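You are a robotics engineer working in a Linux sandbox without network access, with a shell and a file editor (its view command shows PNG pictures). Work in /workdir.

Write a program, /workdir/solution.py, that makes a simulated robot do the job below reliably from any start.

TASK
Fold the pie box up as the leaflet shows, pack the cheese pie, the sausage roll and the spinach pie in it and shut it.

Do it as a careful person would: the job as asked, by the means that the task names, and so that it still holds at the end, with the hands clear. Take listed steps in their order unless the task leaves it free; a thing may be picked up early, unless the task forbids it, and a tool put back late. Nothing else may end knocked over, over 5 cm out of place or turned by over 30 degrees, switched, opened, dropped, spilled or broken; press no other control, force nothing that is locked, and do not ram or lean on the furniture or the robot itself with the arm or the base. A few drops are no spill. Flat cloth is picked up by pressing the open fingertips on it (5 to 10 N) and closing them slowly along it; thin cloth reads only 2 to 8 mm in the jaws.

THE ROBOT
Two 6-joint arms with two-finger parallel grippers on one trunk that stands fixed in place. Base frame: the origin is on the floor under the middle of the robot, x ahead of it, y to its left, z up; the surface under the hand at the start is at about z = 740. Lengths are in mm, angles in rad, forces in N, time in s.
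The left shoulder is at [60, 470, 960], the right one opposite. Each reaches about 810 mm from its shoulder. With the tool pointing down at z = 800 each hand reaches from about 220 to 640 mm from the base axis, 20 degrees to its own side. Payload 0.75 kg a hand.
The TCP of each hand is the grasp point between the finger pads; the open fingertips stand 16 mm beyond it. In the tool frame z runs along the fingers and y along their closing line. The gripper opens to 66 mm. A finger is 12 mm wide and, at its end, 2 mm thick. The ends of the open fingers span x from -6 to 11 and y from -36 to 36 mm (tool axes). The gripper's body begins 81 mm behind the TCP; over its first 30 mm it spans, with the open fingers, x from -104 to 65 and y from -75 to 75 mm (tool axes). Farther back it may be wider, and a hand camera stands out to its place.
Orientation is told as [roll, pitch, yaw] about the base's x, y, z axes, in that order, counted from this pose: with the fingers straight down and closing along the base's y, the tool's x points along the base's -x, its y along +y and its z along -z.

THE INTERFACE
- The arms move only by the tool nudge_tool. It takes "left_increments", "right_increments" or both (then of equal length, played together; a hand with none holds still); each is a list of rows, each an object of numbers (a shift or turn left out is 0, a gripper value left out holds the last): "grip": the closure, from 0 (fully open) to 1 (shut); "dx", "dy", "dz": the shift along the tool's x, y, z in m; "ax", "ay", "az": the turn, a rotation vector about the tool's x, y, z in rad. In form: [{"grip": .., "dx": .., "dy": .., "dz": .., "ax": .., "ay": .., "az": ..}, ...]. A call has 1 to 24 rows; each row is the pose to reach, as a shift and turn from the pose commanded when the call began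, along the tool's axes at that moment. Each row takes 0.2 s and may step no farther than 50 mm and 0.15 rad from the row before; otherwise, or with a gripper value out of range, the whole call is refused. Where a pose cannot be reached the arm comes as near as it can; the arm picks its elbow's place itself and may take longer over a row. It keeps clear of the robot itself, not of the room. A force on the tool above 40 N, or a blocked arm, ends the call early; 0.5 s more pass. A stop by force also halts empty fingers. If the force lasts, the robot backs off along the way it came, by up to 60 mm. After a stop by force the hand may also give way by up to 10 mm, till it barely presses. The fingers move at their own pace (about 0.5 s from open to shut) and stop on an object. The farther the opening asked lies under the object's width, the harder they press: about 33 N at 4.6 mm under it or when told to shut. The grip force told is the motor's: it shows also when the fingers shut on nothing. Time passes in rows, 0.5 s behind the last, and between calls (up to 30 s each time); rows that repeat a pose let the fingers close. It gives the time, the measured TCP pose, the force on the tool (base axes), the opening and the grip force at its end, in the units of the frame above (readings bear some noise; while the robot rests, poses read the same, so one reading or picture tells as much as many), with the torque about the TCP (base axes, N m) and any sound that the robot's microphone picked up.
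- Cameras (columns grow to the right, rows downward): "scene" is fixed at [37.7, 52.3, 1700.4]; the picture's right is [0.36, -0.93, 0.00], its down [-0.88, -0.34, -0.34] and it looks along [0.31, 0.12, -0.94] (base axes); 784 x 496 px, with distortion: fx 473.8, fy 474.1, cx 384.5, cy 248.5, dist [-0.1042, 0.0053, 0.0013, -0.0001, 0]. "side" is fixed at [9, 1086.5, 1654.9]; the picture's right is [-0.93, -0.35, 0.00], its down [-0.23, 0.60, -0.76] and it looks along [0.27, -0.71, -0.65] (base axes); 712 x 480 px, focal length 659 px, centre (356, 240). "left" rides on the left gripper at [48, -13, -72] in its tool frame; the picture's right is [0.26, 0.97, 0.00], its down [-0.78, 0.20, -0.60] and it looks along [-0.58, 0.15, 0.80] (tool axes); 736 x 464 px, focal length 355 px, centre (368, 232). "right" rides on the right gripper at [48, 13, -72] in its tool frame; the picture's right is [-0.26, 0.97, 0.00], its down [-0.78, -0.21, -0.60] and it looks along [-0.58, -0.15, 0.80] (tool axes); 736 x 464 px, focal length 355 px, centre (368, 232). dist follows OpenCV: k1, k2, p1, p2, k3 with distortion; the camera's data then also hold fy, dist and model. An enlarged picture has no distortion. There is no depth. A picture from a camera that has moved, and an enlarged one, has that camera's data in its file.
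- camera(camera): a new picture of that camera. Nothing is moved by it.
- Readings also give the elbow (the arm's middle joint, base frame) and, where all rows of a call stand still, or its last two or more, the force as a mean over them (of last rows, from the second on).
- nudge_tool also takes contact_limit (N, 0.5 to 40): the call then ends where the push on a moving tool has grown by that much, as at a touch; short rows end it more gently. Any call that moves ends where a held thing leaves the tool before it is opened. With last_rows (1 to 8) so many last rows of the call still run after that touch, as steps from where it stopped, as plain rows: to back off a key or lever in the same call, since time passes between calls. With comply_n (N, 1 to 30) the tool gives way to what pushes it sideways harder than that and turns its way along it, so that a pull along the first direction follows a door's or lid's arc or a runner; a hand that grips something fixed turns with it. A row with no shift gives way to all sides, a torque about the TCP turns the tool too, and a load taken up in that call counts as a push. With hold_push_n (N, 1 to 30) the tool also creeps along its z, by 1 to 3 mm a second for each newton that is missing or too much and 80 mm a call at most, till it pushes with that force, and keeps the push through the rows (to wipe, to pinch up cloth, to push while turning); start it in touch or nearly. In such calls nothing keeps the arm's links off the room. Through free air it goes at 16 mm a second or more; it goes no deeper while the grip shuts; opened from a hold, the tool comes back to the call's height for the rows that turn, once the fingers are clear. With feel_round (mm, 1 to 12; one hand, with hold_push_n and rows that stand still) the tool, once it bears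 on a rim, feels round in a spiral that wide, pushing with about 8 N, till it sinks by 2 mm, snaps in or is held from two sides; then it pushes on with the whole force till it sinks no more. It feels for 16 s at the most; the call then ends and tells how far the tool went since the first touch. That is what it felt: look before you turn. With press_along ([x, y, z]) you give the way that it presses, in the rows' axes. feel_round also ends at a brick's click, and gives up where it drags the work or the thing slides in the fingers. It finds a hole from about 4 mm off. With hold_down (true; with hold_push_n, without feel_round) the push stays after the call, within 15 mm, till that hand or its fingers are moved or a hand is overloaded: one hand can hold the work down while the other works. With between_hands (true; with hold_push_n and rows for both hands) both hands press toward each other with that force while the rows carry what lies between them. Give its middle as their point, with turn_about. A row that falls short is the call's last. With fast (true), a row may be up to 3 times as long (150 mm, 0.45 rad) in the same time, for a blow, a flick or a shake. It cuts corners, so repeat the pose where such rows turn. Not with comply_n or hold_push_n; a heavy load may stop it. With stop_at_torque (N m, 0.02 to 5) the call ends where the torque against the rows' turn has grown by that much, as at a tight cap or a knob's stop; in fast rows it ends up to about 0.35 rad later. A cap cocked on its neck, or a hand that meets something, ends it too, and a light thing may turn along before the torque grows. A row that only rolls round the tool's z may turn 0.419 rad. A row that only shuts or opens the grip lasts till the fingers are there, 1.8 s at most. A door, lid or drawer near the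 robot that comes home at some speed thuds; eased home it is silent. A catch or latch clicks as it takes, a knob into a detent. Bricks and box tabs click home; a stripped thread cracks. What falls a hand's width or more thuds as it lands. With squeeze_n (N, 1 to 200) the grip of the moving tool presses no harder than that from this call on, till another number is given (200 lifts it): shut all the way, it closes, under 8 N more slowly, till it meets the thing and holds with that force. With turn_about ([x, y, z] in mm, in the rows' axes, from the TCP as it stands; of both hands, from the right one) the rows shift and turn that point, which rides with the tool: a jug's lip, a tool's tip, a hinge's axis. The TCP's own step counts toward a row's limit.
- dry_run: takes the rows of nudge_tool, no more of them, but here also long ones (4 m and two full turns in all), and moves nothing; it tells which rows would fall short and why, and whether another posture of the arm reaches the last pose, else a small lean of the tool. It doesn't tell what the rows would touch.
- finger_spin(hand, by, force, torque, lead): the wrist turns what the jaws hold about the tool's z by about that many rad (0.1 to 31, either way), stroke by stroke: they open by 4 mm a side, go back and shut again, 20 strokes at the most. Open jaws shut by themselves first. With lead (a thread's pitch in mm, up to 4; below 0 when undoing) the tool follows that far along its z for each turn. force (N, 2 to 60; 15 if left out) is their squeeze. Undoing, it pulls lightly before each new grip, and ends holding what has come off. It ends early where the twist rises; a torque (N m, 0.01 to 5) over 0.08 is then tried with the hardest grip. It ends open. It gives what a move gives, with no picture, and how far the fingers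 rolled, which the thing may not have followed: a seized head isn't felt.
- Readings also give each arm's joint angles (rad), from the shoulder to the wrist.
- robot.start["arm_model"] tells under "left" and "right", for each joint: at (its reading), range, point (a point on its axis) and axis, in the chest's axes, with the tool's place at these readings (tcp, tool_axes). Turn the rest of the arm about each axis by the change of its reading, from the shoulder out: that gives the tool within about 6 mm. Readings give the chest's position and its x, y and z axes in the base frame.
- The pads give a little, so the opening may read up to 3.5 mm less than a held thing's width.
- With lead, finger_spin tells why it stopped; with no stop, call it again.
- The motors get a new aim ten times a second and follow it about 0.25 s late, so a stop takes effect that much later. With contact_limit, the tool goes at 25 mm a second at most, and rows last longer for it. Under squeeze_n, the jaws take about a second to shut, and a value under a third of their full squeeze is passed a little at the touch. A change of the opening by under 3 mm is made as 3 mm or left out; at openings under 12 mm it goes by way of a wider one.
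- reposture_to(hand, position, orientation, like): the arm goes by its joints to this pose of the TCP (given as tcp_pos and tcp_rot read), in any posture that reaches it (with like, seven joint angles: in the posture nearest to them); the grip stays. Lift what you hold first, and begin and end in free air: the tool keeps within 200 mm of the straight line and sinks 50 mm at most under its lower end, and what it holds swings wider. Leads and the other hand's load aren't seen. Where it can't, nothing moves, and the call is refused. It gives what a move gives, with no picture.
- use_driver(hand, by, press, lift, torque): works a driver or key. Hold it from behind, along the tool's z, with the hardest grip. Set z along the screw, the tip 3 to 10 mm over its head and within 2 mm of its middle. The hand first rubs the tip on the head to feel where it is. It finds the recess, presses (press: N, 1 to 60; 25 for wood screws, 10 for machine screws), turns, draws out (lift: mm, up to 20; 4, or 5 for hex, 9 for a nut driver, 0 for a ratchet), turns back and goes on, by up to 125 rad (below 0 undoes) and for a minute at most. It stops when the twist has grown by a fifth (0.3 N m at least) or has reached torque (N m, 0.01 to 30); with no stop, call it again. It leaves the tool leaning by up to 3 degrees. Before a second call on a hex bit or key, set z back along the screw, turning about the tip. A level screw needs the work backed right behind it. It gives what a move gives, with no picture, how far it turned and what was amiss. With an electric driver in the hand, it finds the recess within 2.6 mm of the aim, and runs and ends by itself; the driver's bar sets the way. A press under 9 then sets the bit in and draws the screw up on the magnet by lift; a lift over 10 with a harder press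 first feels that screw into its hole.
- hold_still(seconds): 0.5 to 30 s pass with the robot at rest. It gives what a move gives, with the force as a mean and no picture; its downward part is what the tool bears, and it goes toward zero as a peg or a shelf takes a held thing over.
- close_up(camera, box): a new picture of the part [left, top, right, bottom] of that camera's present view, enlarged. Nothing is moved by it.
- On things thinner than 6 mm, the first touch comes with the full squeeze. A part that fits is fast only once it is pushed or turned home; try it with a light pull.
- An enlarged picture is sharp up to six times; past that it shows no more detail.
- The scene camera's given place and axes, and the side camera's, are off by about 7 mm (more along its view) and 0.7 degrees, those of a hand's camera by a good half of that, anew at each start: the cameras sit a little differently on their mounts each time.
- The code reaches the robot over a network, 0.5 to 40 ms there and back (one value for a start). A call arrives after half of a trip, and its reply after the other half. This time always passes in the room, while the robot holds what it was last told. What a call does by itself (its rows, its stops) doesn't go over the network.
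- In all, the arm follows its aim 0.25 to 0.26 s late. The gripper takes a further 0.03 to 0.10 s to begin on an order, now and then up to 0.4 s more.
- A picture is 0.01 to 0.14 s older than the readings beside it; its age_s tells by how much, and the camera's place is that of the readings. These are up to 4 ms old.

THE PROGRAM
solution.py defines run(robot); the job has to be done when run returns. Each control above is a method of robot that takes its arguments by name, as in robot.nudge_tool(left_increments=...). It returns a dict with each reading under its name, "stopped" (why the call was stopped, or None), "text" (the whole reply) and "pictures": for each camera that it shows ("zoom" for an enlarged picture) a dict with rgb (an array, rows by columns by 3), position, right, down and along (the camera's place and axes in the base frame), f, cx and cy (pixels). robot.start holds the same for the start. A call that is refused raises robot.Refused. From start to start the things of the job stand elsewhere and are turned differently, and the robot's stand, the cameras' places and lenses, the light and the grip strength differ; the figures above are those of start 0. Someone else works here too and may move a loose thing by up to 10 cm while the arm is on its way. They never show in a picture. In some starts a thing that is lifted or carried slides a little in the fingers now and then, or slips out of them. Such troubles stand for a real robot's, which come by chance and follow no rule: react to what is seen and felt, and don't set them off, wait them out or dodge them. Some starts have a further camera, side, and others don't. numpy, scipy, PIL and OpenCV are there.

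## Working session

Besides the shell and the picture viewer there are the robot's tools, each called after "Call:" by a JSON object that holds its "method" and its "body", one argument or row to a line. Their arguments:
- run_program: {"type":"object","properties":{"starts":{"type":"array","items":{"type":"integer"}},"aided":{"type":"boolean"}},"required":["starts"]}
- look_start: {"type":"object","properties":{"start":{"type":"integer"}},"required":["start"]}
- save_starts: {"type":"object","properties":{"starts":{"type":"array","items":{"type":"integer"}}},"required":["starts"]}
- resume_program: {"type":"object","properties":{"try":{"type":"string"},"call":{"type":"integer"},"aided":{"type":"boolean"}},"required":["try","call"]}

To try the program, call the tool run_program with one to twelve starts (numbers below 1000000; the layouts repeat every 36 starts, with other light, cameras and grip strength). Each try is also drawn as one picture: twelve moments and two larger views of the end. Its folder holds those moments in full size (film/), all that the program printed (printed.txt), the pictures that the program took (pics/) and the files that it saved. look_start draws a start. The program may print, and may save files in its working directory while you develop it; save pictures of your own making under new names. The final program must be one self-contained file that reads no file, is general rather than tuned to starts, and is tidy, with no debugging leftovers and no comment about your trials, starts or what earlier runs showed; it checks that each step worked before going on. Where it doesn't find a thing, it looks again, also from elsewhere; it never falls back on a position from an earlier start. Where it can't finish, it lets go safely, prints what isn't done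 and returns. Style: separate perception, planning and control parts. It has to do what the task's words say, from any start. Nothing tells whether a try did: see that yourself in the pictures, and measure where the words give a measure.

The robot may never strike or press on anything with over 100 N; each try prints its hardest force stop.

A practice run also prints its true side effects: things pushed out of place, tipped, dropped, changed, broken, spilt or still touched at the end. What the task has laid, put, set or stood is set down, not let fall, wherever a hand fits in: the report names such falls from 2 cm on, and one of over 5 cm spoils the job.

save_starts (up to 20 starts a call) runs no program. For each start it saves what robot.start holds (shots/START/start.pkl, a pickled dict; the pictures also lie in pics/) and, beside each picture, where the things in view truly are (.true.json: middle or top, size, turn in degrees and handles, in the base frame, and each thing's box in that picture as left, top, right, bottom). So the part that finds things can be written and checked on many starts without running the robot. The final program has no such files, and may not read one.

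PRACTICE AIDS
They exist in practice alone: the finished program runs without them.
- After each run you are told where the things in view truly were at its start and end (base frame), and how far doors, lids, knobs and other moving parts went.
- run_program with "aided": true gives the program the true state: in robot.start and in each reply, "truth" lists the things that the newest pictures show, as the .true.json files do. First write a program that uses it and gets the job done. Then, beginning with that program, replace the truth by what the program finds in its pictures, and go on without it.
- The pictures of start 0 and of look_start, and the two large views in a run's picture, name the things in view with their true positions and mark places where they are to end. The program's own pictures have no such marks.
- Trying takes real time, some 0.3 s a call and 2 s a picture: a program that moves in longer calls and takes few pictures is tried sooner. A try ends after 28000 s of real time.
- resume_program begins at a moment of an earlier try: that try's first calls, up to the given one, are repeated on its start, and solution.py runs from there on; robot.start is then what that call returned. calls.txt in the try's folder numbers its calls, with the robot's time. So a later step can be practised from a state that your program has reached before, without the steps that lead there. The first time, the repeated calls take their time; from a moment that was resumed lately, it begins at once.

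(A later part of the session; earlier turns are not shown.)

```bash
cd /workdir; cat src/i_plan.py src/j_hands.py
```

```text
def tray_solid(inset=0):
    x, y = TRAY_SIZE / 2 - inset
    return block(-x, x, -y, y, 0, 9)


TRAY = tray_solid()
LEAFLET = frustum((0, 200, -600, 600, 0), (300 * np.tan(LEAFLET_LEAN), 200, -600, 600, 300), 40)
BEYOND = block(200, 800, -500, -165, 0, 185, 60)


class World:
    """What is known of the things on the table. Packed pastries have their poses in the frame of the box."""

    def __init__(self):
        self.box = self.leaflet = self.tray = self.near_edge = self.table_end = None
        self.pastries, self.packed = {}, {}

    def room(self, berth):
        """How far a pastry and the fingers stay from those that are packed, and from where the lid's flaps come down."""
        rim = berth.pose(berth.kind.points)[:, :2]
        fingers = berth.pose(np.outer((-1, 0, 1), (0, berth.kind.width / 2 + 5, 0)))[:, :2]
        gaps = [79 - np.abs(rim[:, 0]).max(), 56 + rim[:, 1].min(), 3 * (57 - rim[:, 1].max())]
        for name, pose in self.packed.items():
            other = cv2.convexHull(np.float32(pose(PASTRIES[name].points)[:, :2]))
            gaps += [-cv2.pointPolygonTest(other, tuple(point), True) for point in (*rim[24:48], *fingers)]
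        return min(gaps)

    def things(self, without=None):
        poses = {"leaflet": self.leaflet, "tray": self.tray, "table's end": self.table_end, **self.pastries}
        solids = {"leaflet": LEAFLET, "tray": TRAY, "table's end": BEYOND}
        solids.update((name, kind.solid) for name, kind in PASTRIES.items())
        return {name: solids[name].placed(pose) for name, pose in poses.items() if pose is not None and name != without}


class Station:
    """What a step asks of the box's place: the strokes to be made there, the shapes that the box takes on the way,
    how it is lifted, and the place (x, y, yaw in degrees) at which the arms are most at ease."""

    def __init__(self, preferred, strokes, shapes, lift=Pose()):
        self.preferred, self.strokes, self.lift = vec(*preferred), list(strokes), lift
        self.shapes = [bulk(angles) for angles in shapes]


def bulk(angles):
    return {name: PANELS[name].solid.placed(frame) for name, frame in own_frames(angles).items()}


def between(start, goal, stride):
    """Poses of the box from start to goal, no point of it moving much farther than the stride."""
    shift, angle = start.gap(goal)
    count = 1 + int(max(shift, 250 * angle) / stride)
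    return [start.toward(goal, (i + 1) / count) for i in range(count)]


def along_way(poses, stride):
    return [pose for a, b in zip(poses, poses[1:]) for pose in between(a, b, stride)]


class Planner:
    """Chooses where the box is worked on, how it gets there, and how pastries are taken."""

    OFFSETS = sorted(product(range(-72, 97, 12), range(-96, 157, 12), range(-24, 25, 4)),
                     key=lambda o: o[0] ** 2 + 0.5 * o[1] ** 2 + 12 * o[2] ** 2)

    def __init__(self, arms, world):
        self.arms, self.world, self.chosen = arms, world, {}

    def spaces(self, margin, box=None, without=None):
        """The room around each arm. The table is let down by the margin, since strokes end close to it."""
        things = {**self.world.things(without), "table": ROOM["table"].placed(Pose(-margin * UP))}
        return {hand: Space(arm, things, box) for hand, arm in self.arms.items()}

    def postures(self, stroke, frame, space, margin, touch=("table",)):
        """The postures for a stroke's keys, or None. With a margin they are also well within the joints' range."""
        arm, result = space.arm, []
        slack = 0.02 if margin > 5 else 0.06
        for tool, _ in stroke.keys:
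            pose = frame @ tool
            q = arm.solve(pose, result[-1], slack=slack) if result else arm.posture(pose, slack=slack, over=stroke.over)
            if q is None or arm.ease(q) < margin - 5:
                return None
            result.append(q)
        clear = all(space.gap(q, width, touch) >= margin for q, (_, width) in zip(result, stroke.keys))
        return result if clear else None

    def obstacles(self, margin=14):
        """What the box has to keep clear of. Where there is hardly any room, it may graze the tray's rim."""
        things = self.world.things()
        if margin < 3 and "tray" in things:
            things["tray"] = tray_solid(14).placed(self.world.tray)
        return Solids({"deck": ROOM["deck"], **things})

    def leeway(self, shape, pose, obstacles):
        """How far a box of that shape stays from the things around it and from slipping over the table's edge."""
        gaps = Solids({name: solid.placed(pose) for name, solid in shape.items()}).gaps(obstacles).min(0)
        gaps[obstacles.names.index("leaflet")] += 4
        return min(gaps.min(), pose(PANELS["floor"].corners)[:, 0].min() - self.world.near_edge + 35)

    def suits(self, station, flat, margin, spaces=None, obstacles=None):
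        pose, spaces, obstacles = flat @ station.lift, spaces or self.spaces(margin), obstacles or self.obstacles(margin)
        if any(self.leeway(shape, pose, obstacles) < margin for shape in station.shapes):
            return False
        for stroke in station.strokes:
            if self.postures(stroke, pose, spaces[stroke.hand], margin) is None:
                station.strokes.sort(key=lambda other: other is not stroke)
                return False
        return True

    def place(self, station):
        """The place nearest to the preferred one that suits the step."""
        key = tuple(station.preferred)
        flat, margin = self.chosen.get(key, (None, 0))
        if flat and self.suits(station, flat, min(margin, 7)):
            return flat
        for margin in (14, 7, 2):
            spaces, obstacles = self.spaces(margin), self.obstacles(margin)
            for x, y, yaw in station.preferred + self.OFFSETS:
                flat = on_table(x, y, rad(yaw))
                if self.suits(station, flat, margin, spaces, obstacles):
                    self.chosen[key] = flat, margin
                    return flat
        raise Trouble("there is no room for the box")

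    def way(self, start, goal, lift=Pose()):
        """Poses by which the box can slide from start to goal without meeting anything."""
        shape, obstacles = bulk(self.world.box.angles), self.obstacles()
        needed = min([8] + [self.leeway(shape, end @ lift, obstacles) - 1.5 for end in (start, goal)])
        middle = start.toward(goal, 0.5)
        shifts = sorted(product(range(-60, 61, 20), range(-40, 121, 20)), key=norm)
        turns = [middle.R, start.R, goal.R]
        for vias in [[]] + [[Pose(middle.p + (*shift, 0), R)] for shift in shifts for R in turns]:
            poses = [start] + vias + [goal]
            if all(self.leeway(shape, pose @ lift, obstacles) >= needed for pose in along_way(poses, 12)):
                return poses
        raise Trouble("there is no way for the box")

    def pad(self, hand, way):
        """A fingertip's poses in the air and on a flat panel, for sliding the blank along as much of a way as can be."""
        box, s = self.world.box, SIDES[hand]
        space = self.spaces(8, box)[hand]
        spots = [(195, 0, "inner"), (115, -88, "front ear"), (115, 88, "back ear"), (208, 38, "inner"),
                 (208, -38, "inner"), (120, 0, "outer"), (30, 0, None)]
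        attitudes = ((-105, 30), (-105, 38), (-70, 30), (-40, 20)) if s > 0 else ((40, 30), (90, 25), (0, 25), (0, 5))
        frames, best = box.frames(), []
        for (u, v, part), (lean, tilt), spin in product(spots, attitudes, (180, 0)):
            spot = vec(s * u, v, 1)
            if frames[hand + " " + part if part else "floor"](spot)[2] > TABLE + 4:
                continue
            poses = [tool_pose(pose(spot) + 2 * UP, lean, tilt, spin) for pose in way]
            postures = [space.arm.posture(poses[0] + 27 * UP)]
            if postures[0] is None or space.gap(postures[0], 0, ("table",)) < 12:
                continue
            free = self.spaces(8)[hand]
            for pose in poses:
                q = space.arm.solve(pose, postures[-1])
                if q is None or space.arm.ease(q) < 8 or free.gap(q, 0, ("table",)) < 8:
                    break
                postures.append(q)
            best = max(best, poses[:len(postures) - 1], key=len)
            if len(best) == len(way):
                break
        return best

    def berth(self, hand, name):
        """The place nearest to the pastry's own at which it has room; where there is none, on top of the others."""
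        own, space = vec(*BERTHS[name]), self.spaces(0)[hand]
        shifts = product(range(-84, 85, 4), range(-52, 53, 4))
        options = [(Berth(name, *(own + shift)), norm(shift)) for shift in shifts if all(np.abs(own + shift) < (54, 40))]
        scores = [min(self.world.room(berth), 8) - 0.04 * distance for berth, distance in options]
        for i in np.argsort(scores)[:-9:-1]:
            if scores[i] > -9 and self.postures(placing(hand, options[i][0]), self.world.box.pose, space, -3):
                return options[i][0]
        return Berth(name, 0, 0, 22)

    def grasp(self, hand, name, berth):
        """The stroke that takes a pastry, and the frame that it is made in.

        The tool leans as it will at the berth, so that the pastry comes down level, or more where it has to reach far.
        """
        pose, options = self.world.pastries[name], []
        on_tray = self.world.tray is not None and all(np.abs(self.world.tray.inverse()(pose.p)[:2]) < TRAY_SIZE / 2)
        space = self.spaces(10, self.world.box, name)[hand]
        for more, sideways in sorted(product(range(0, 29, 7), (0, -12, 12)), key=lambda pair: pair[0] + 2 * abs(pair[1])):
            stroke = picking(hand, 11 if on_tray else 8, berth.lean - 3 + more, sideways)
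            awkward = 0.15 * (more + 2 * abs(sideways))
            if options and min(option[0] for option in options) < awkward - 4:
                break
            for yaw in rad(range(0, 360, 15) if berth.kind.round else (90, 270)):
                frame = pose @ Pose(R=turn((0, 0, yaw)))
                postures = self.postures(stroke, frame, space, -3, ("table", "tray"))
                if postures:
                    ease = min(min(space.arm.ease(q) for q in postures), 30)
                    gap = min(space.gap(postures[-1], OPEN, ("table", "tray")), 12)
                    options.append((abs(postures[-1][5]) + awkward - 0.1 * ease - 0.3 * gap, stroke, frame))
        if not options:
            raise Trouble("the %s is out of reach" % name)
        return min(options, key=lambda option: option[0])[1:]

    def viewpoint(self, hand, point, azimuth, elevation):
        """A posture from which a hand's camera sees a point, past the fingers and from about that direction; or None."""
        arm, space = self.arms[hand], self.spaces(0, self.world.box)[hand]
        changes = sorted(product((0, -15, 15, -30, 30), (0, 10, 20), (0, -30, 30)), key=lambda c: norm(vec(*c) * (1, 1, 0.5)))
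        for (aside, higher, farther), spin in product(changes, (-90, 90)):
            R = tool_pose(point, azimuth + aside, 90 - elevation - higher - 15 * np.sign(spin), spin).R
            q = arm.posture(Pose(point - R @ ((220 + farther) * PAST_FINGERS + LENS), R))
            if q is not None and arm.ease(q) > 15 and space.gap(q, OPEN) > 30:
                return q
        return None

    def viewpoints(self, hand):
        """Postures from which a hand's camera sees the blank, with the wrist turned in many ways."""
        arm, middle = self.arms[hand], self.world.box.pose((0, 50, 0))
        inward, space = unit((arm.shoulder - middle) * (1, 1, 0)), self.spaces(0)[hand]
        for spin, aside, tilt in ((-190, 35, 25), (-140, -40, 35), (-90, 0, 5), (-60, 45, 35), (0, -30, 20), (50, 10, 35)):
            R = tool_pose(middle, deg(np.arctan2(inward[1], inward[0])) + aside, tilt, spin).R
            sight = R @ vec(-0.35, 0, 0.93)
            for back in range(0, 320, 20):
                q = arm.posture(Pose(middle + 230 * sight / sight[2] + back * inward - R @ LENS, R))
                if q is not None and arm.ease(q) > 20 and space.gap(q, OPEN) > 45:
                    yield q
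                    break


def wall_station(wall, angles):
    """The back wall is raised near the robot and creased farther out, where the front wall is done next."""
    strokes = [wall_raising(wall, angles)] + ([] if ear_is_up(wall, angles) else [pinning(wall), prying(wall)])
    if wall == "back":
        return Station((345, 185, -96), strokes, [angles])
    return Station((415, 195, -104), strokes + [wall_creasing(name) for name in WALLS], [angles, {**angles, "back": 152}])


def holding(side):
    """How the box is held while a side is folded."""
    return front_grip() if side == "right" else side_grip("right")


def ear_station(side, angles):
    strokes = [back_ear_folding(side, angles), front_ear_folding(side), holding(side)]
    if side == "right":
        return Station((385, 150, -102), strokes, [angles], tipped(side, 18))
    return Station((392, 148, -85), strokes, [angles])


def raising_station(side, angles):
    preferred, tip = ((370, 140, -92), 15) if side == "right" else ((392, 148, -85), 13)
    return Station(preferred, [side_raising(side), holding(side)], [angles], tipped(side, tip))


def rolling_station(side, angles):
    strokes = [side_rolling(side, angles), holding(side)]
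    if side == "right":
        return Station((368, 155, -83), strokes + [back_squaring(angles), side_grip("right")], [angles])
    return Station((405, 150, -72), strokes, [angles])


def turning_grip():
    """The left hand's hold on its own side wall, high enough to miss what lies in the box."""
    return side_grip("left", 16, 45)


def packing_station(angles):
    strokes = [placing("right", Berth(name, *place)) for name, place in BERTHS.items()]
    return Station((335, 95, -3), strokes + [turning_grip()], [angles])


def lid_station(angles):
    folded = {**angles, "lid": 0, "tuck": 62}
    strokes = [wing_folding(side, folded) for side in SIDES] + [lid_grip(folded), tuck_folding(folded), tuck_grip("left", folded)]
    return Station((385, 150, -86), strokes + [shutting(folded), turning_grip()], [angles])


class Hands(Motion):
    """Moves that keep clear of what is known to stand around. A move that is cut short raises Trouble."""

    def __init__(self, robot, world):
        super().__init__(robot)
        self.world = world

    def space(self, hand, box=None, without=None):
        other = self.arms[OTHER[hand]]
        parts = {"other " + name: part for name, part in arm_parts(other, other.q, self.width(other.name)).items()}
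        return Space(self.arms[hand], {**self.world.things(without), **parts}, box)

    def send(self, rows, widths=None, **options):
        grips = {hand: 1 - np.clip(np.asarray(width, float) / OPEN, 0, 1) for hand, width in (widths or {}).items()}
        stop = self.play(rows, grips, **options)
        if stop or "out of reach" in self.reply["text"]:
            raise Trouble(stop or "a hand could not reach its place")

    def check(self, hand, postures, widths, without=None):
        space = self.space(hand, without=without)
        for q, width in zip(postures, np.broadcast_to(widths, len(postures))):
            gap, part, thing = space.nearest(q, width, ("table", "tray"))
            if gap < (-12 if thing.startswith("other") else -3 if thing in PASTRIES else 1):
                raise Trouble("the %s hand's %s would meet the %s" % (hand, part, thing))

    def go(self, hand, q, width=None):
        """Goes to a posture round whatever is in the way; the wrist is turned over or back high up."""
        arm = self.arms[hand]
        if q[4] * self.goal[hand][4] < 0:
            self.go(hand, arm.gate(q[4] > 0), width)
            self.reposture(hand, arm.gate(q[4] < 0))
        self.regain(hand)
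        if np.abs(q - self.goal[hand]).max() < 1e-3 and width is None:
            return
        space, widest = self.space(hand, self.world.box), max(self.width(hand), width or 0)
        route = space.route(self.goal[hand], q, widest) or space.route(self.goal[hand], q, widest, 12)
        if route is None:
            raise Trouble("the %s hand finds no way round the %s" % (hand, space.nearest(q, widest)[2]))
        self.send({hand: self.swing(hand, *route)}, {} if width is None else {hand: width})

    def home(self, *hands):
        for hand in hands:
            self.go(hand, self.arms[hand].home)

    def glide(self, hand, *poses, step=30.0, rest=0, width=None, without=None, **options):
        """Goes along straight lines."""
        postures = self.line(hand, *poses, step=step, rest=rest)
        self.check(hand, postures, self.width(hand), without)
        self.send({hand: postures}, {} if width is None else {hand: width}, **options)

    def jaws(self, hand, width, rows=1, **options):
        self.send({hand: [self.goal[hand]] * rows}, {hand: width}, **options)

    def draw_back(self, hand, distance):
        self.glide(hand, self.meant(hand) @ Pose((0, 0, -distance)), step=20)

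    def enter(self, stroke, frame, keep_grip=False):
        """Goes to the start of a stroke."""
        pose, width = stroke.keys[0]
        q = self.arms[stroke.hand].posture(frame @ pose, slack=0.15, over=stroke.over)
        if q is None:
            raise Trouble("the %s hand cannot reach %s" % (stroke.hand, np.round(frame(pose.p))))
        self.go(stroke.hand, q, None if keep_grip else width)

    def perform(self, stroke, frame, legs=slice(1, None), keep_grip=False, without=None):
        """Makes these legs of a stroke, coming to rest after each."""
        hand = stroke.hand
        for leg in stroke.legs[legs]:
            postures, widths = self.postures(hand, [frame @ pose for pose, _ in leg]), [width for _, width in leg]
            self.check(hand, postures, widths, without)
            self.send({hand: postures}, {} if keep_grip else {hand: widths})

    def toward(self, hand, q, rows):
        return [self.goal[hand] + (q - self.goal[hand]) * (i + 1) / rows for i in range(rows)]

    def from_here(self, hand, poses, tip=TIP):
        """Postures for poses that start from where a pushing arm truly is."""
        return self.postures(hand, poses, tip, seed=self.arms[hand].q)

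    def bear(self, hand, force, q=None, tip=TIP, rows=4):
        """Pushes with a force against what holds the tip back."""
        arm = self.arms[hand]
        self.send({hand: self.toward(hand, arm.loaded(arm.q if q is None else q, force, tip), rows)})

    def ease_off(self, hand, width):
        """Stops pushing and opens the jaws to that width."""
        self.send({hand: self.toward(hand, self.arms[hand].q.copy(), 3)}, {hand: width}, squeeze_n=200)

    def unload(self, hand, shift):
        """Stops pushing and goes off by the shift."""
        pose, count = self.pose(hand), 1 + int(norm(shift) / 15)
        away = self.from_here(hand, [pose + shift * (i + 1) / count for i in range(count)])
        self.send({hand: self.toward(hand, self.arms[hand].q.copy(), 2) + away})

    def pin(self, hand, force):
        """Presses the shut fingers down, somewhat along their own line so that they don't skid."""
        way = 0.25 * unit(self.pose(hand).R[:, 2] * (1, 1, 0)) - UP
        self.bear(hand, 0.6 * force * way, self.goal[hand])
        gain = 0.8
        for _ in range(3):
            self.bear(hand, gain * force * way, rows=2)
            missing = force - self.force(hand)[2]
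            if abs(missing) < 3:
                break
            gain = min(gain + 0.8 * missing / force, 1.3)

    def pry(self, hand, edge, outward, length):
        """From the table beside a flap: slides a fingertip against its edge and, pushing on, lifts it by friction."""
        arm, tip, down, push = self.arms[hand], fingertip(OPEN / 2), 9, 9
        self.bear(hand, -0.7 * down * UP, self.goal[hand], tip)
        start = self.pose(hand)
        slide = -outward * ((start(tip) - edge) @ outward + 3)
        rows = [arm.loaded(q, -down * (UP + 0.8 * outward), tip)
                for q in self.from_here(hand, [start + slide * share for share in np.linspace(0, 1, 5)], tip)]
        self.send({hand: self.toward(hand, rows[0], 2) + rows[1:]})
        self.bear(hand, -down * UP - (push + 3) * outward, tip=tip)
        start, angles = self.pose(hand), rad(np.arange(0, 61, 5))
        spokes = [outward * np.cos(angle) + UP * np.sin(angle) for angle in angles]
        arc = [Pose(start(tip) + (spoke - outward) * length, turn(0.35 * angle * np.cross(outward, UP)) @ start.R) @ Pose(-tip)
               for spoke, angle in zip(spokes, angles)]
        rows = [arm.loaded(q, -push * spoke, tip) for q, spoke in zip(self.from_here(hand, arc, tip), spokes)]
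        self.send({hand: self.toward(hand, rows[0], 2) + rows[1:]})
        self.unload(hand, 25 * spokes[-1])

    def drag(self, paths, push=10):
        """Presses shut fingers on the blank and takes it along, leading by its friction; paths gives each hand's poses."""
        pressing = {"hold_push_n": push, "press": -UP}
        for hand, poses in paths.items():
            self.go(hand, self.arms[hand].posture(poses[0] + 27 * UP, slack=0.1), 0)
            self.glide(hand, poses[0] + 8 * UP)
        self.send({hand: [self.goal[hand]] * 9 for hand in paths}, **pressing)
        rows = {}
        for hand, poses in paths.items():
            rise = (self.meant(hand).p - poses[0].p) * UP
            postures = self.postures(hand, [pose + rise for pose in poses[1:]])
            steps = np.diff([pose(TIP) for pose in poses], axis=0)
            pulls = [0.6 * push * step / max(norm(step), 2.0) for step in steps]
            rows[hand] = [self.arms[hand].loaded(q, pull) for q, pull in zip(postures, pulls)]
            rows[hand] += [rows[hand][-1], postures[-1], postures[-1]]
        self.send(rows, **pressing)
        self.send({hand: self.line(hand, self.meant(hand) + 50 * UP) for hand in paths})
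```

```bash
cd /workdir; cat src/f_see.py src/g2_eyes.py src/b_box.py
```

```text
CARD_WARMTH = 0.35


class View:
    """A picture without distortion and the pose of its camera, with what it shows of card, of shading and of the arms.

    Card is told from the grey table and the black arms by its warm colour. The colour cast and the brightness are
    taken from the part of the picture around the focus points.
    """

    def __init__(self, picture, pose, focus, slack=0.0):
        self.pose, self.slack, self.f = pose, slack, picture["f"]
        self.centre = vec(picture["cx"], picture["cy"]) - 0.5
        rgb = cv2.GaussianBlur(picture["rgb"].astype(np.float32), (0, 0), 0.8) + 6
        self.size = np.array(rgb.shape[1::-1])
        self.light = np.log(rgb.mean(2))
        self.scale = norm(np.mean(focus, 0) - pose.p) / self.f
        warmth = np.log(rgb[..., 0] / rgb[..., 2])
        pixels = self.project(focus)
        x0, y0 = np.clip(pixels.min(0) - 25, 0, self.size - 120).astype(int)
        x1, y1 = np.clip(pixels.max(0) + 25, (x0 + 120, y0 + 120), self.size).astype(int)
        near, light = warmth[y0:y1:3, x0:x1:3], self.light[y0:y1:3, x0:x1:3]
        grey = near < np.percentile(near, 10) + 0.14
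        self.card = (warmth - np.median(near[grey])) / CARD_WARMTH
        gold = 2 * np.log(rgb[..., 1] / rgb[..., 2])
        self.baked = (gold - np.median(gold[y0:y1:3, x0:x1:3][grey])) / CARD_WARMTH
        dark = (self.light < np.percentile(light, 80) - 0.8) & (self.card < 0.55)
        hidden = cv2.morphologyEx(dark.astype(np.uint8), cv2.MORPH_OPEN, self.disc(3))
        self.hidden = cv2.dilate(cv2.morphologyEx(hidden, cv2.MORPH_CLOSE, self.disc(8)), self.disc(3))
        self.shrink = max(1, round(1.6 / self.scale))
        self.vote = np.clip((self.card - 0.5) / 0.3, -1, 1) * (1 - self.hidden) * (self.card < 1.7)
        self.coarse_vote = self.shrunk(self.vote)

    def shrunk(self, layer):
        columns, rows = self.size // self.shrink
        part = layer[:rows * self.shrink, :columns * self.shrink].astype(np.float32)
        return cv2.resize(part, (columns, rows), interpolation=cv2.INTER_AREA)

    def disc(self, mm):
        side = 2 * max(1, round(mm / self.scale / 2)) + 1
        return cv2.getStructuringElement(cv2.MORPH_ELLIPSE, (side, side))

    def project(self, points):
        local = (np.asarray(points, float) - self.pose.p) @ self.pose.R
        return local[..., :2] / np.maximum(local[..., 2:], 8) * self.f + self.centre

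    @staticmethod
    def sample(layer, pixels, outside=0):
        return cv2.remap(layer, pixels.astype(np.float32), None, cv2.INTER_LINEAR, borderValue=outside)

    def mask(self, shapes, shrink=1):
        """Where the convex hulls of these sets of points lie in the picture."""
        mask = np.zeros(self.size[::-1] // shrink, np.uint8)
        for shape in shapes:
            pixels = np.clip((self.project(shape) + 0.5) / shrink - 0.5, -2000, 2000)
            cv2.fillConvexPoly(mask, cv2.convexHull(np.int32(pixels * 16)), 1, shift=4)
        return mask

    def cover(self, shapes, votes):
        """The sum of a shrunk layer over these shapes, in square mm."""
        mask = self.mask(shapes, self.shrink)
        return cv2.mean(votes, mask)[0] * cv2.countNonZero(mask) * (self.scale * self.shrink) ** 2

    def from_above(self, layer, low, high, z, grid):
        """A layer as it lies on the level z between two corners; rows run along x and columns along y."""
        x, y = np.meshgrid(*(np.arange(a, b, grid) for a, b in zip(low, high)), indexing="ij")
        smooth = cv2.GaussianBlur(layer.astype(np.float32), (0, 0), max(0.3, 0.4 * grid / self.scale))
        return cv2.remap(smooth, self.project(np.dstack([x, y, np.full(x.shape, z)])).astype(np.float32), None,
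                         cv2.INTER_LINEAR, borderMode=cv2.BORDER_REPLICATE)


def blank_map():
    """For each square millimetre of the flat blank, the number of the panel that covers it."""
    chart = np.full((600, 600), -1, np.int16)
    for number, panel in enumerate(PANELS.values()):
        cv2.fillPoly(chart, [np.int32((panel.corners[:, 1::-1] + 299.5) * 16)], number, shift=4)
    return chart


BLANK_MAP = blank_map()
RIM = np.vstack([panel.rim for panel in PANELS.values()])
RIM_NORMALS = np.vstack([panel.normals for panel in PANELS.values()])
RIM_OWNERS = np.concatenate([[number] * len(panel.rim) for number, panel in enumerate(PANELS.values())])


class Edges:
    """The points of the box's edges that a view should show, each with the way out of its panel across the sight."""

    def __init__(self, box, view, every=1):
        frames = list(box.frames().values())
        self.R, self.p = np.array([f.R for f in frames]), np.array([f.p for f in frames])
        self.eye, owners = view.pose.p, RIM_OWNERS[::every]
        R = self.R[owners]
        points = np.einsum("nij,nj->ni", R, RIM[::every]) + self.p[owners]
        outward, up = np.einsum("nij,nj->ni", R, RIM_NORMALS[::every]), R[:, :, 2]
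        rays = points - self.eye
        ranges = np.linalg.norm(rays, axis=1)
        across = np.cross(np.cross(up, outward), rays / ranges[:, None])
        length = np.linalg.norm(across, axis=1)
        across *= (np.sign((across * outward).sum(1)) / np.maximum(length, 1e-6))[:, None]
        points += up * np.sign((across * up).sum(1))[:, None]
        pixels = view.project(points)
        keep = (length > 0.3) & (rays @ view.pose.R[:, 2] > 30) & ((pixels > 4) & (pixels < view.size - 5)).all(1)
        points, across, owners, up, ranges = (a[keep] for a in (points, across, owners, up, ranges))
        beyond = (self.hits(points + 2.5 * across) - 1) * ranges
        before = (self.hits(points - 0.7 * across) - 1) * ranges
        beyond[owners, np.arange(len(owners))] = before[owners, np.arange(len(owners))] = np.inf
        flush = (np.abs(beyond) < 8) & (np.abs(self.R[:, :, 2] @ up.T) > 0.93)
        keep = (before.min(0) > -3) & (beyond.min(0) > -6) & ~flush.any(0)
        self.outer = np.isinf(beyond.min(0))[keep]
        self.points, self.across, self.owners = points[keep], across[keep], owners[keep]

    def hits(self, targets):
        """For each panel and target, the share of the way from the eye to the target at which the panel is met."""
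        eye = np.einsum("kji,kj->ki", self.R, self.eye - self.p)[:, None]
        rays = (targets - self.eye) @ self.R
        shares = (1 - eye[..., 2]) / np.where(rays[..., 2] == 0, 1e-9, rays[..., 2])
        cells = np.clip(eye[..., :2] + shares[..., None] * rays[..., :2] + 300, 0, 599).astype(int)
        met = BLANK_MAP[cells[..., 0], cells[..., 1]] == np.arange(len(PANELS))[:, None]
        return np.where(met & (shares > 0), shares, np.inf)

    def responses(self, view, reach):
        """Offsets across the edges, how much each looks like the edge (0 to 1), and which points are not hidden."""
        step = max(0.4, 0.65 * view.scale)
        count = int(np.ceil(reach / step)) + 6
        offsets = np.arange(-count, count + 1) * step
        if not len(self.points):
            return offsets[6:-6], np.zeros((0, len(offsets) - 12)), np.zeros(0, bool)
        start = view.project(self.points)
        pixels = start[:, None] + (view.project(self.points + self.across) - start)[:, None] * offsets[:, None]
        card, light = np.clip(view.sample(view.card, pixels), 0, 1.15), view.sample(view.light, pixels)
        hidden = view.sample(view.hidden, pixels, 1)[:, 6:-6] > 0
        outline = card[:, 4:-8] - card[:, 8:-4]
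        shading = np.abs(light[:, 5:-7] - light[:, 7:-5] - (light[:, :-12] - light[:, 12:]) / 6)
        strength = np.where(self.outer[:, None], np.maximum(outline, 0), shading / (shading + 0.08))
        return offsets[6:-6], strength * ~hidden, ~hidden[:, hidden.shape[1] // 2]


def outlines(box):
    return [frame(PANELS[name].corners) for name, frame in box.frames().items()]


def hanging_on(name):
    """The numbers of a panel and of all that hang on it."""
    names = {name}
    for other, panel in PANELS.items():
        if panel.parent in names:
            names.add(other)
    return [number for number, other in enumerate(PANELS) if other in names]


def climb(score, x, strides):
    """Changes one unknown at a time by its stride, for as long as the score grows."""
    best = score(x)
    for _ in range(8):
        before = best
        for i, stride in strides.items():
            for change in (stride, -stride):
                trial = x + change * np.eye(len(x))[i]
                value = score(trial)
                if value > best:
                    best, x = value, trial
                    break
        if best == before:
            break
    return x


class Fit:
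    """Fits the box to views. Its pose may be off by so many mm and by so many rad about a point of its own, the pivot;
    each crease may be off by so many degrees."""

    def __init__(self, views, box, pose_doubt, doubts, pivot=(0, 0, 0)):
        self.views, self.prior, self.pivot = views, box, box.pose(pivot)
        self.names = [name for name in PANELS if doubts.get(name)]
        shifts = [view.slack for view in views for _ in range(3)]
        self.doubt = np.maximum(np.r_[pose_doubt, [doubts[name] for name in self.names], shifts], 1e-6)
        self.x = np.zeros(len(self.doubt))
        self.creases = {name: 6 + i for i, name in enumerate(self.names)}
        self.covariance, self.matched, self.missed = np.diag(self.doubt ** 2), 0, 0

    def box_at(self, x, view=None):
        """The box for these unknowns; for a view, moved by as much as that view's camera is off."""
        pose = Pose(self.pivot + x[:3], turn(x[3:6])) @ (self.prior.pose + -self.pivot)
        if view is not None:
            pose += x[self.shift_of(view)]
        return Box(pose, {**self.prior.angles, **{n: self.prior.angles[n] + x[i] for n, i in self.creases.items()}})

    def shift_of(self, view):
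        first = 6 + len(self.names) + 3 * self.views.index(view)
        return slice(first, first + 3)

    @property
    def box(self):
        return self.box_at(self.x)

    @property
    def agreement(self):
        """The share of the outline in view that is found where it should be."""
        return self.matched / (self.matched + self.missed + 3)

    def spread(self, name):
        """How far the crease's angle is still in doubt."""
        return float(np.sqrt(self.covariance[self.creases[name], self.creases[name]]))

    def cover(self, x):
        shapes = outlines(self.box_at(x))
        return sum(view.cover(shapes, view.coarse_vote) for view in self.views) - 25 * np.sum((x / self.doubt) ** 2)

    def shading(self, x):
        score = 0.0
        for view in self.views:
            edges = Edges(self.box_at(x, view), view, 2)
            _, strength, clear = edges.responses(view, 1.5)
            score += np.sum((strength.max(1, initial=0) - 0.35)[clear])
        return score

    def climb(self, indices, steps):
        lever = np.r_[1, 1, 1, 150, 150, 150, [rad(150) if name in ("back", "lid") else rad(70) for name in self.names]]
        for step in steps:
            self.x = climb(self.cover, self.x, {i: step / lever[i] for i in indices if step / lever[i] < 2 * self.doubt[i]})

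    def scan(self, name, edges=True):
        """Tries a crease at all angles that it may have."""
        i, angle = self.creases[name], self.prior.angles[name]
        step = 1.5 if name in ("back", "lid", "front") and edges else 3.0
        best = -np.inf, self.x
        for change in np.arange(max(-2.5 * self.doubt[i], -6 - angle), min(2.5 * self.doubt[i], 140 - angle), step):
            x = self.x.copy()
            x[i] = change
            best = max(best, (self.cover(x) / 40 + (self.shading(x) if edges else 0), x), key=lambda pair: pair[0])
        self.x = best[1]

    def slopes(self, edges, view):
        """How far each edge point moves across the sight with each unknown."""
        J = np.zeros((len(edges.points), len(self.x)))
        J[:, :3] = J[:, self.shift_of(view)] = edges.across
        J[:, 3:6] = np.cross(edges.points - self.pivot - self.x[:3], edges.across)
        for name, i in self.creases.items():
            number, panel = list(PANELS).index(name), PANELS[name]
            frame = Pose(edges.p[number], edges.R[number])
            moved = np.cross(frame.R @ panel.axis, edges.points - frame(panel.pivot))
            J[:, i] = (moved * edges.across).sum(1) * rad(1) * np.isin(edges.owners, hanging_on(name))
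        return J

    def refine(self, reaches, without=()):
        """Draws the box's edges to the nearest edges in the views, searching ever less far."""
        skipped = [number for name in without for number in hanging_on(name)]
        for reach in reaches:
            rows, self.matched, self.missed = [], 0, 0
            for view in self.views:
                edges = Edges(self.box_at(self.x, view), view)
                offsets, strength, clear = edges.responses(view, reach)
                clear &= ~np.isin(edges.owners, skipped)
                strength = strength * np.exp(-0.5 * (offsets / reach) ** 2)
                peak = strength.max(1, initial=0)
                hill = np.maximum(strength - 0.6 * peak[:, None], 0)
                hill *= np.abs(offsets - offsets[strength.argmax(1)][:, None]) < 3.5 * (offsets[1] - offsets[0])
                found = hill @ offsets / (hill.sum(1) + 1e-9)
                good = clear & (peak > 0.3)
                weight = np.where(edges.outer, 1.0, 0.25) / max(1.0, view.scale / 0.7) ** 2
                rows.append(np.c_[self.slopes(edges, view), found, weight][good])
                self.matched += int(np.sum(good & edges.outer))
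                self.missed += int(np.sum(clear & ~good & edges.outer))
            rows = np.vstack(rows)
            J, found, step = rows[:, :-2] * self.doubt, rows[:, -2], np.zeros(len(self.x))
            for _ in range(4):
                weight = rows[:, -1] / (1 + ((found - J @ step) / (0.3 * reach)) ** 2)
                scaled = np.linalg.inv((J.T * weight) @ J + np.eye(len(step)))
                step = scaled @ (J.T @ (weight * found) - self.x / self.doubt)
            self.x, self.covariance = self.x + step * self.doubt, scaled * np.outer(self.doubt, self.doubt)

    def solve(self):
        moving = [i for i in range(6 + len(self.names)) if self.doubt[i] > 1e-5]
        unsure = [name for name, i in self.creases.items() if self.doubt[i] >= 8]
        self.climb([i for i in moving if i < 6], (32, 16, 8))
        for name in unsure:
            self.scan(name, edges=False)
        self.climb(moving, (8, 4, 2))
        small = [name for name in unsure if name not in ("back", "front")]
        if small:
            self.refine((5, 3), without=small)
        for name in small:
            self.scan(name)
        self.refine((5, 4, 3, 2.5, 2, 2))
        return self


def lying(mm, degrees):
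    """The doubt about the pose of a box that lies on the table."""
    return vec(mm, mm, 0, 0, 0, rad(degrees))


def floating(mm, degrees):
    return vec(mm, mm, mm, *[rad(degrees)] * 3)


def find_box(views, angles, doubts):
    """Searches the whole table for a box with its creases at about these angles."""
    view, low, high = views[0], (200, -350), (620, 560)
    mass = cv2.GaussianBlur(np.maximum(view.from_above(view.vote, low, high, TABLE + 10, 10), 0), (0, 0), 7)
    middle = np.add(low, 10 * np.array(np.unravel_index(mass.argmax(), mass.shape)))
    own_middle = np.mean([shape.mean(0) for shape in outlines(Box(Pose(), angles))], 0)
    fits = []
    for yaw in rad(np.arange(0, 360, 20)):
        pose = on_table(*(middle - (turn((0, 0, yaw)) @ own_middle)[:2]), yaw)
        fits.append(Fit(views, Box(pose, angles), lying(100, 40), doubts))
        fits[-1].climb((0, 1), (30, 15))
    best = sorted(fits, key=lambda fit: -fit.cover(fit.x))[:4]
    return max((fit.solve() for fit in best), key=lambda fit: fit.matched - fit.missed)


def camera_pose(picture):
    return Pose(picture["position"], nearest_rotation(np.array([picture[key] for key in ("right", "down", "along")]).T))


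class Eyes:
    """Takes the pictures and finds the things in them."""

    def __init__(self, motion):
        self.motion, self.arms = motion, motion.arms
        self.pictures = dict(motion.robot.start["pictures"])
        for name in ("scene",) + HANDS:
            if name not in self.pictures:
                self.pictures[name] = motion.robot.camera(camera=name)["pictures"][name]
        self.scene = camera_pose(self.pictures["scene"])

    def enlarged(self, camera, box=None):
        height, width = self.pictures[camera]["rgb"].shape[:2]
        reply = self.motion.robot.close_up(camera=camera, box=[int(edge) for edge in box or (0, 0, width, height)])
        return reply["pictures"]["zoom"]

    def overhead(self, focus, margin=40):
        """The scene camera's view of some points."""
        picture = self.pictures["scene"]
        local = self.scene.inverse()(focus)
        pixels = local[:, :2] / local[:, 2:] * picture["f"] + (picture["cx"], picture["cy"])
        size = np.array(picture["rgb"].shape[1::-1])
        low, high = pixels.min(0), pixels.max(0)
        half = size / 2 * min(1.0, np.max((high - low + 2 * margin * picture["f"] / local[:, 2].mean()) / size))
        middle = np.clip((low + high) / 2, half, size - half)
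        return View(self.enlarged("scene", [*(middle - half), *(middle + half)]), self.scene, focus, 0.7)

    def lens(self, hand, picture):
        """Where a picture says that a hand's camera sits on the tool."""
        return self.arms[hand].nominal(self.arms[hand].q).inverse() @ camera_pose(picture)

    def from_hand(self, hand, focus, slack=1.5):
        arm, picture = self.arms[hand], self.enlarged(hand)
        view = View(picture, arm.pose() @ self.lens(hand, picture) @ arm.mount, focus, slack)
        view.lens = self.lens(hand, picture)
        return view

    def faces(self, hand, point):
        """Whether a point is near and before a hand's camera."""
        local = self.arms[hand].pose().inverse()(point) - LENS
        return norm(local) < 380 and unit(local) @ vec(-0.58, 0, 0.81) > 0.6

    def table(self):
        corners = [(x, y, TABLE) for x in (200, 720) for y in (-450, 550)]
        return self.overhead(np.array(corners, float))

    def box(self, guesses, pose_doubt, doubts, pivot):
        """The best fit of the box, starting from each guess at it."""
        focus = np.vstack(outlines(guesses[0]))
        views = [self.overhead(focus, 25 + 1.5 * pose_doubt[0])]
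        views += [self.from_hand(hand, focus) for hand in HANDS if self.faces(hand, guesses[0].pose((0, 0, 30)))]
        fits = [Fit(views, box, pose_doubt, doubts, pivot).solve() for box in guesses]
        return max(fits, key=lambda fit: fit.cover(fit.x))

    def sight_blank(self, hand, box):
        """What a hand's camera makes of the flat blank, for calibrating; None if it isn't seen well."""
        view = self.from_hand(hand, np.vstack(outlines(box)), 0)
        fit = Fit([view], box, floating(25, 5), {}).solve()
        if fit.agreement < 0.75 or fit.matched < 50:
            return None
        return self.arms[hand].q.copy(), view.lens, Sighting(fit, 0.9)


class Panel:
    """One panel of the blank: its outline on the flat blank and the crease by which it hangs on its parent.

    On the blank, u runs along the box's long side to its right and v toward the lid.
    """

    def __init__(self, parent, outward, hinge, outline):
        self.parent, self.hinge = parent, hinge
        self.outward = vec(*outward, 0)
        self.axis = np.cross(self.outward, UP)
        self.pivot = self.outward * hinge + UP
        corners = np.array(outline, float)
        if cv2.contourArea(corners.astype(np.float32), oriented=True) < 0:
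            corners = corners[::-1]
        self.corners = np.c_[corners, np.ones(len(corners))]
        rim, normals = [], []
        for a, b in zip(self.corners, np.roll(self.corners, -1, 0)):
            count = max(1, round(norm(b - a) / 4))
            rim += [a + (b - a) * (i + 0.5) / count for i in range(count)]
            normals += [np.cross(unit(b - a), UP)] * count
        self.rim, self.normals = np.array(rim), np.array(normals)
        hull = cv2.approxPolyDP(cv2.convexHull(corners.astype(np.float32)), 2.0, True)[:, 0].astype(float)
        sides = [np.cross(unit(np.r_[b - a, 0]), UP) for a, b in zip(hull, np.roll(hull, -1, 0))]
        self.solid = Solid([UP, -UP] + sides, [2, 0] + [n[:2] @ a for n, a in zip(sides, hull)], self.rim[::2])

    def folded(self, angle):
        R = turn(self.axis * angle)
        return Pose(self.pivot - R @ self.pivot, R)


def mirrored(half):
    return half + [(-u, v) for u, v in half[::-1]]


def blank_panels():
    ear = [(88.5, 60.2), (139, 60.3), (143, 64.8), (143, 105), (118, 119), (88.5, 121)]
    wing = [(83, 124.3), (91.7, 125.8), (101.3, 130), (111.7, 137.6), (120, 146.3), (128, 156.3), (138.1, 172),
            (138.1, 212.4), (83, 232)]
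    notch = [(4, -112.3), (8.7, -116.2), (11, -122.7)]
    panels = {
        "floor": Panel(None, (0, 1), 0, mirrored([(90.7, -58.5), (90.7, 58.5)])),
        "front": Panel("floor", (0, -1), 58.5, mirrored(notch + [(88.5, -122.7), (88.5, -58.5)])),
        "back": Panel("floor", (0, 1), 58.5, mirrored([(88.5, 58.5), (88.5, 122.7)])),
        "lid": Panel("back", (0, 1), 122.7, mirrored([(83, 122.7), (83, 236.5)])),
        "tuck": Panel("lid", (0, 1), 236.5, mirrored([(78.6, 236.5), (78.6, 273), (76.4, 282.5), (71, 289.2),
                                                     (65, 293.3), (56.5, 294.8)])),
    }
    for name, s in SIDES.items():
        def add(part, parent, hinge, outline):
            panels[name + " " + part] = Panel(parent, (s, 0), hinge, [(s * u, v) for u, v in outline])

        add("front ear", "front", 88.5, [(u, -v) for u, v in ear])
        add("back ear", "back", 88.5, ear)
        add("outer", "floor", 90.7, [(90.7, -59.4), (154.8, -59.4), (154.8, 59.4), (90.7, 59.4)])
        add("top", name + " outer", 154.8, [(154.8, -56.3), (159.6, -56.3), (159.6, 56.3), (154.8, 56.3)])
        tab = [(222.3, 53.3), (222.3, 43), (224, 41), (224, 21), (222.3, 19)]
        add("inner", name + " top", 159.6, [(159.6, 56.3)] + tab + [(u, -v) for u, v in tab[::-1]] + [(159.6, -56.3)])
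        add("wing", "lid", 83, wing)
    return panels


SIDES = {"left": -1, "right": 1}
PANELS = blank_panels()


class Box:
    """The state of the box: where its floor lies and how far each crease is folded, in degrees."""

    def __init__(self, pose, angles=None):
        self.pose = pose
        self.angles = {**dict.fromkeys(PANELS, 0.0), **(angles or {})}

    @property
    def yaw(self):
        return np.arctan2(self.pose.R[1, 0], self.pose.R[0, 0])

    def but(self, angles):
        return Box(self.pose, {**self.angles, **angles})

    def frames(self):
        """For each panel, the pose that takes points of the flat blank to where they are now."""
        frames = {None: self.pose}
        for name, panel in PANELS.items():
            frames[name] = frames[panel.parent] @ panel.folded(rad(self.angles[name]))
        del frames[None]
        return frames
```

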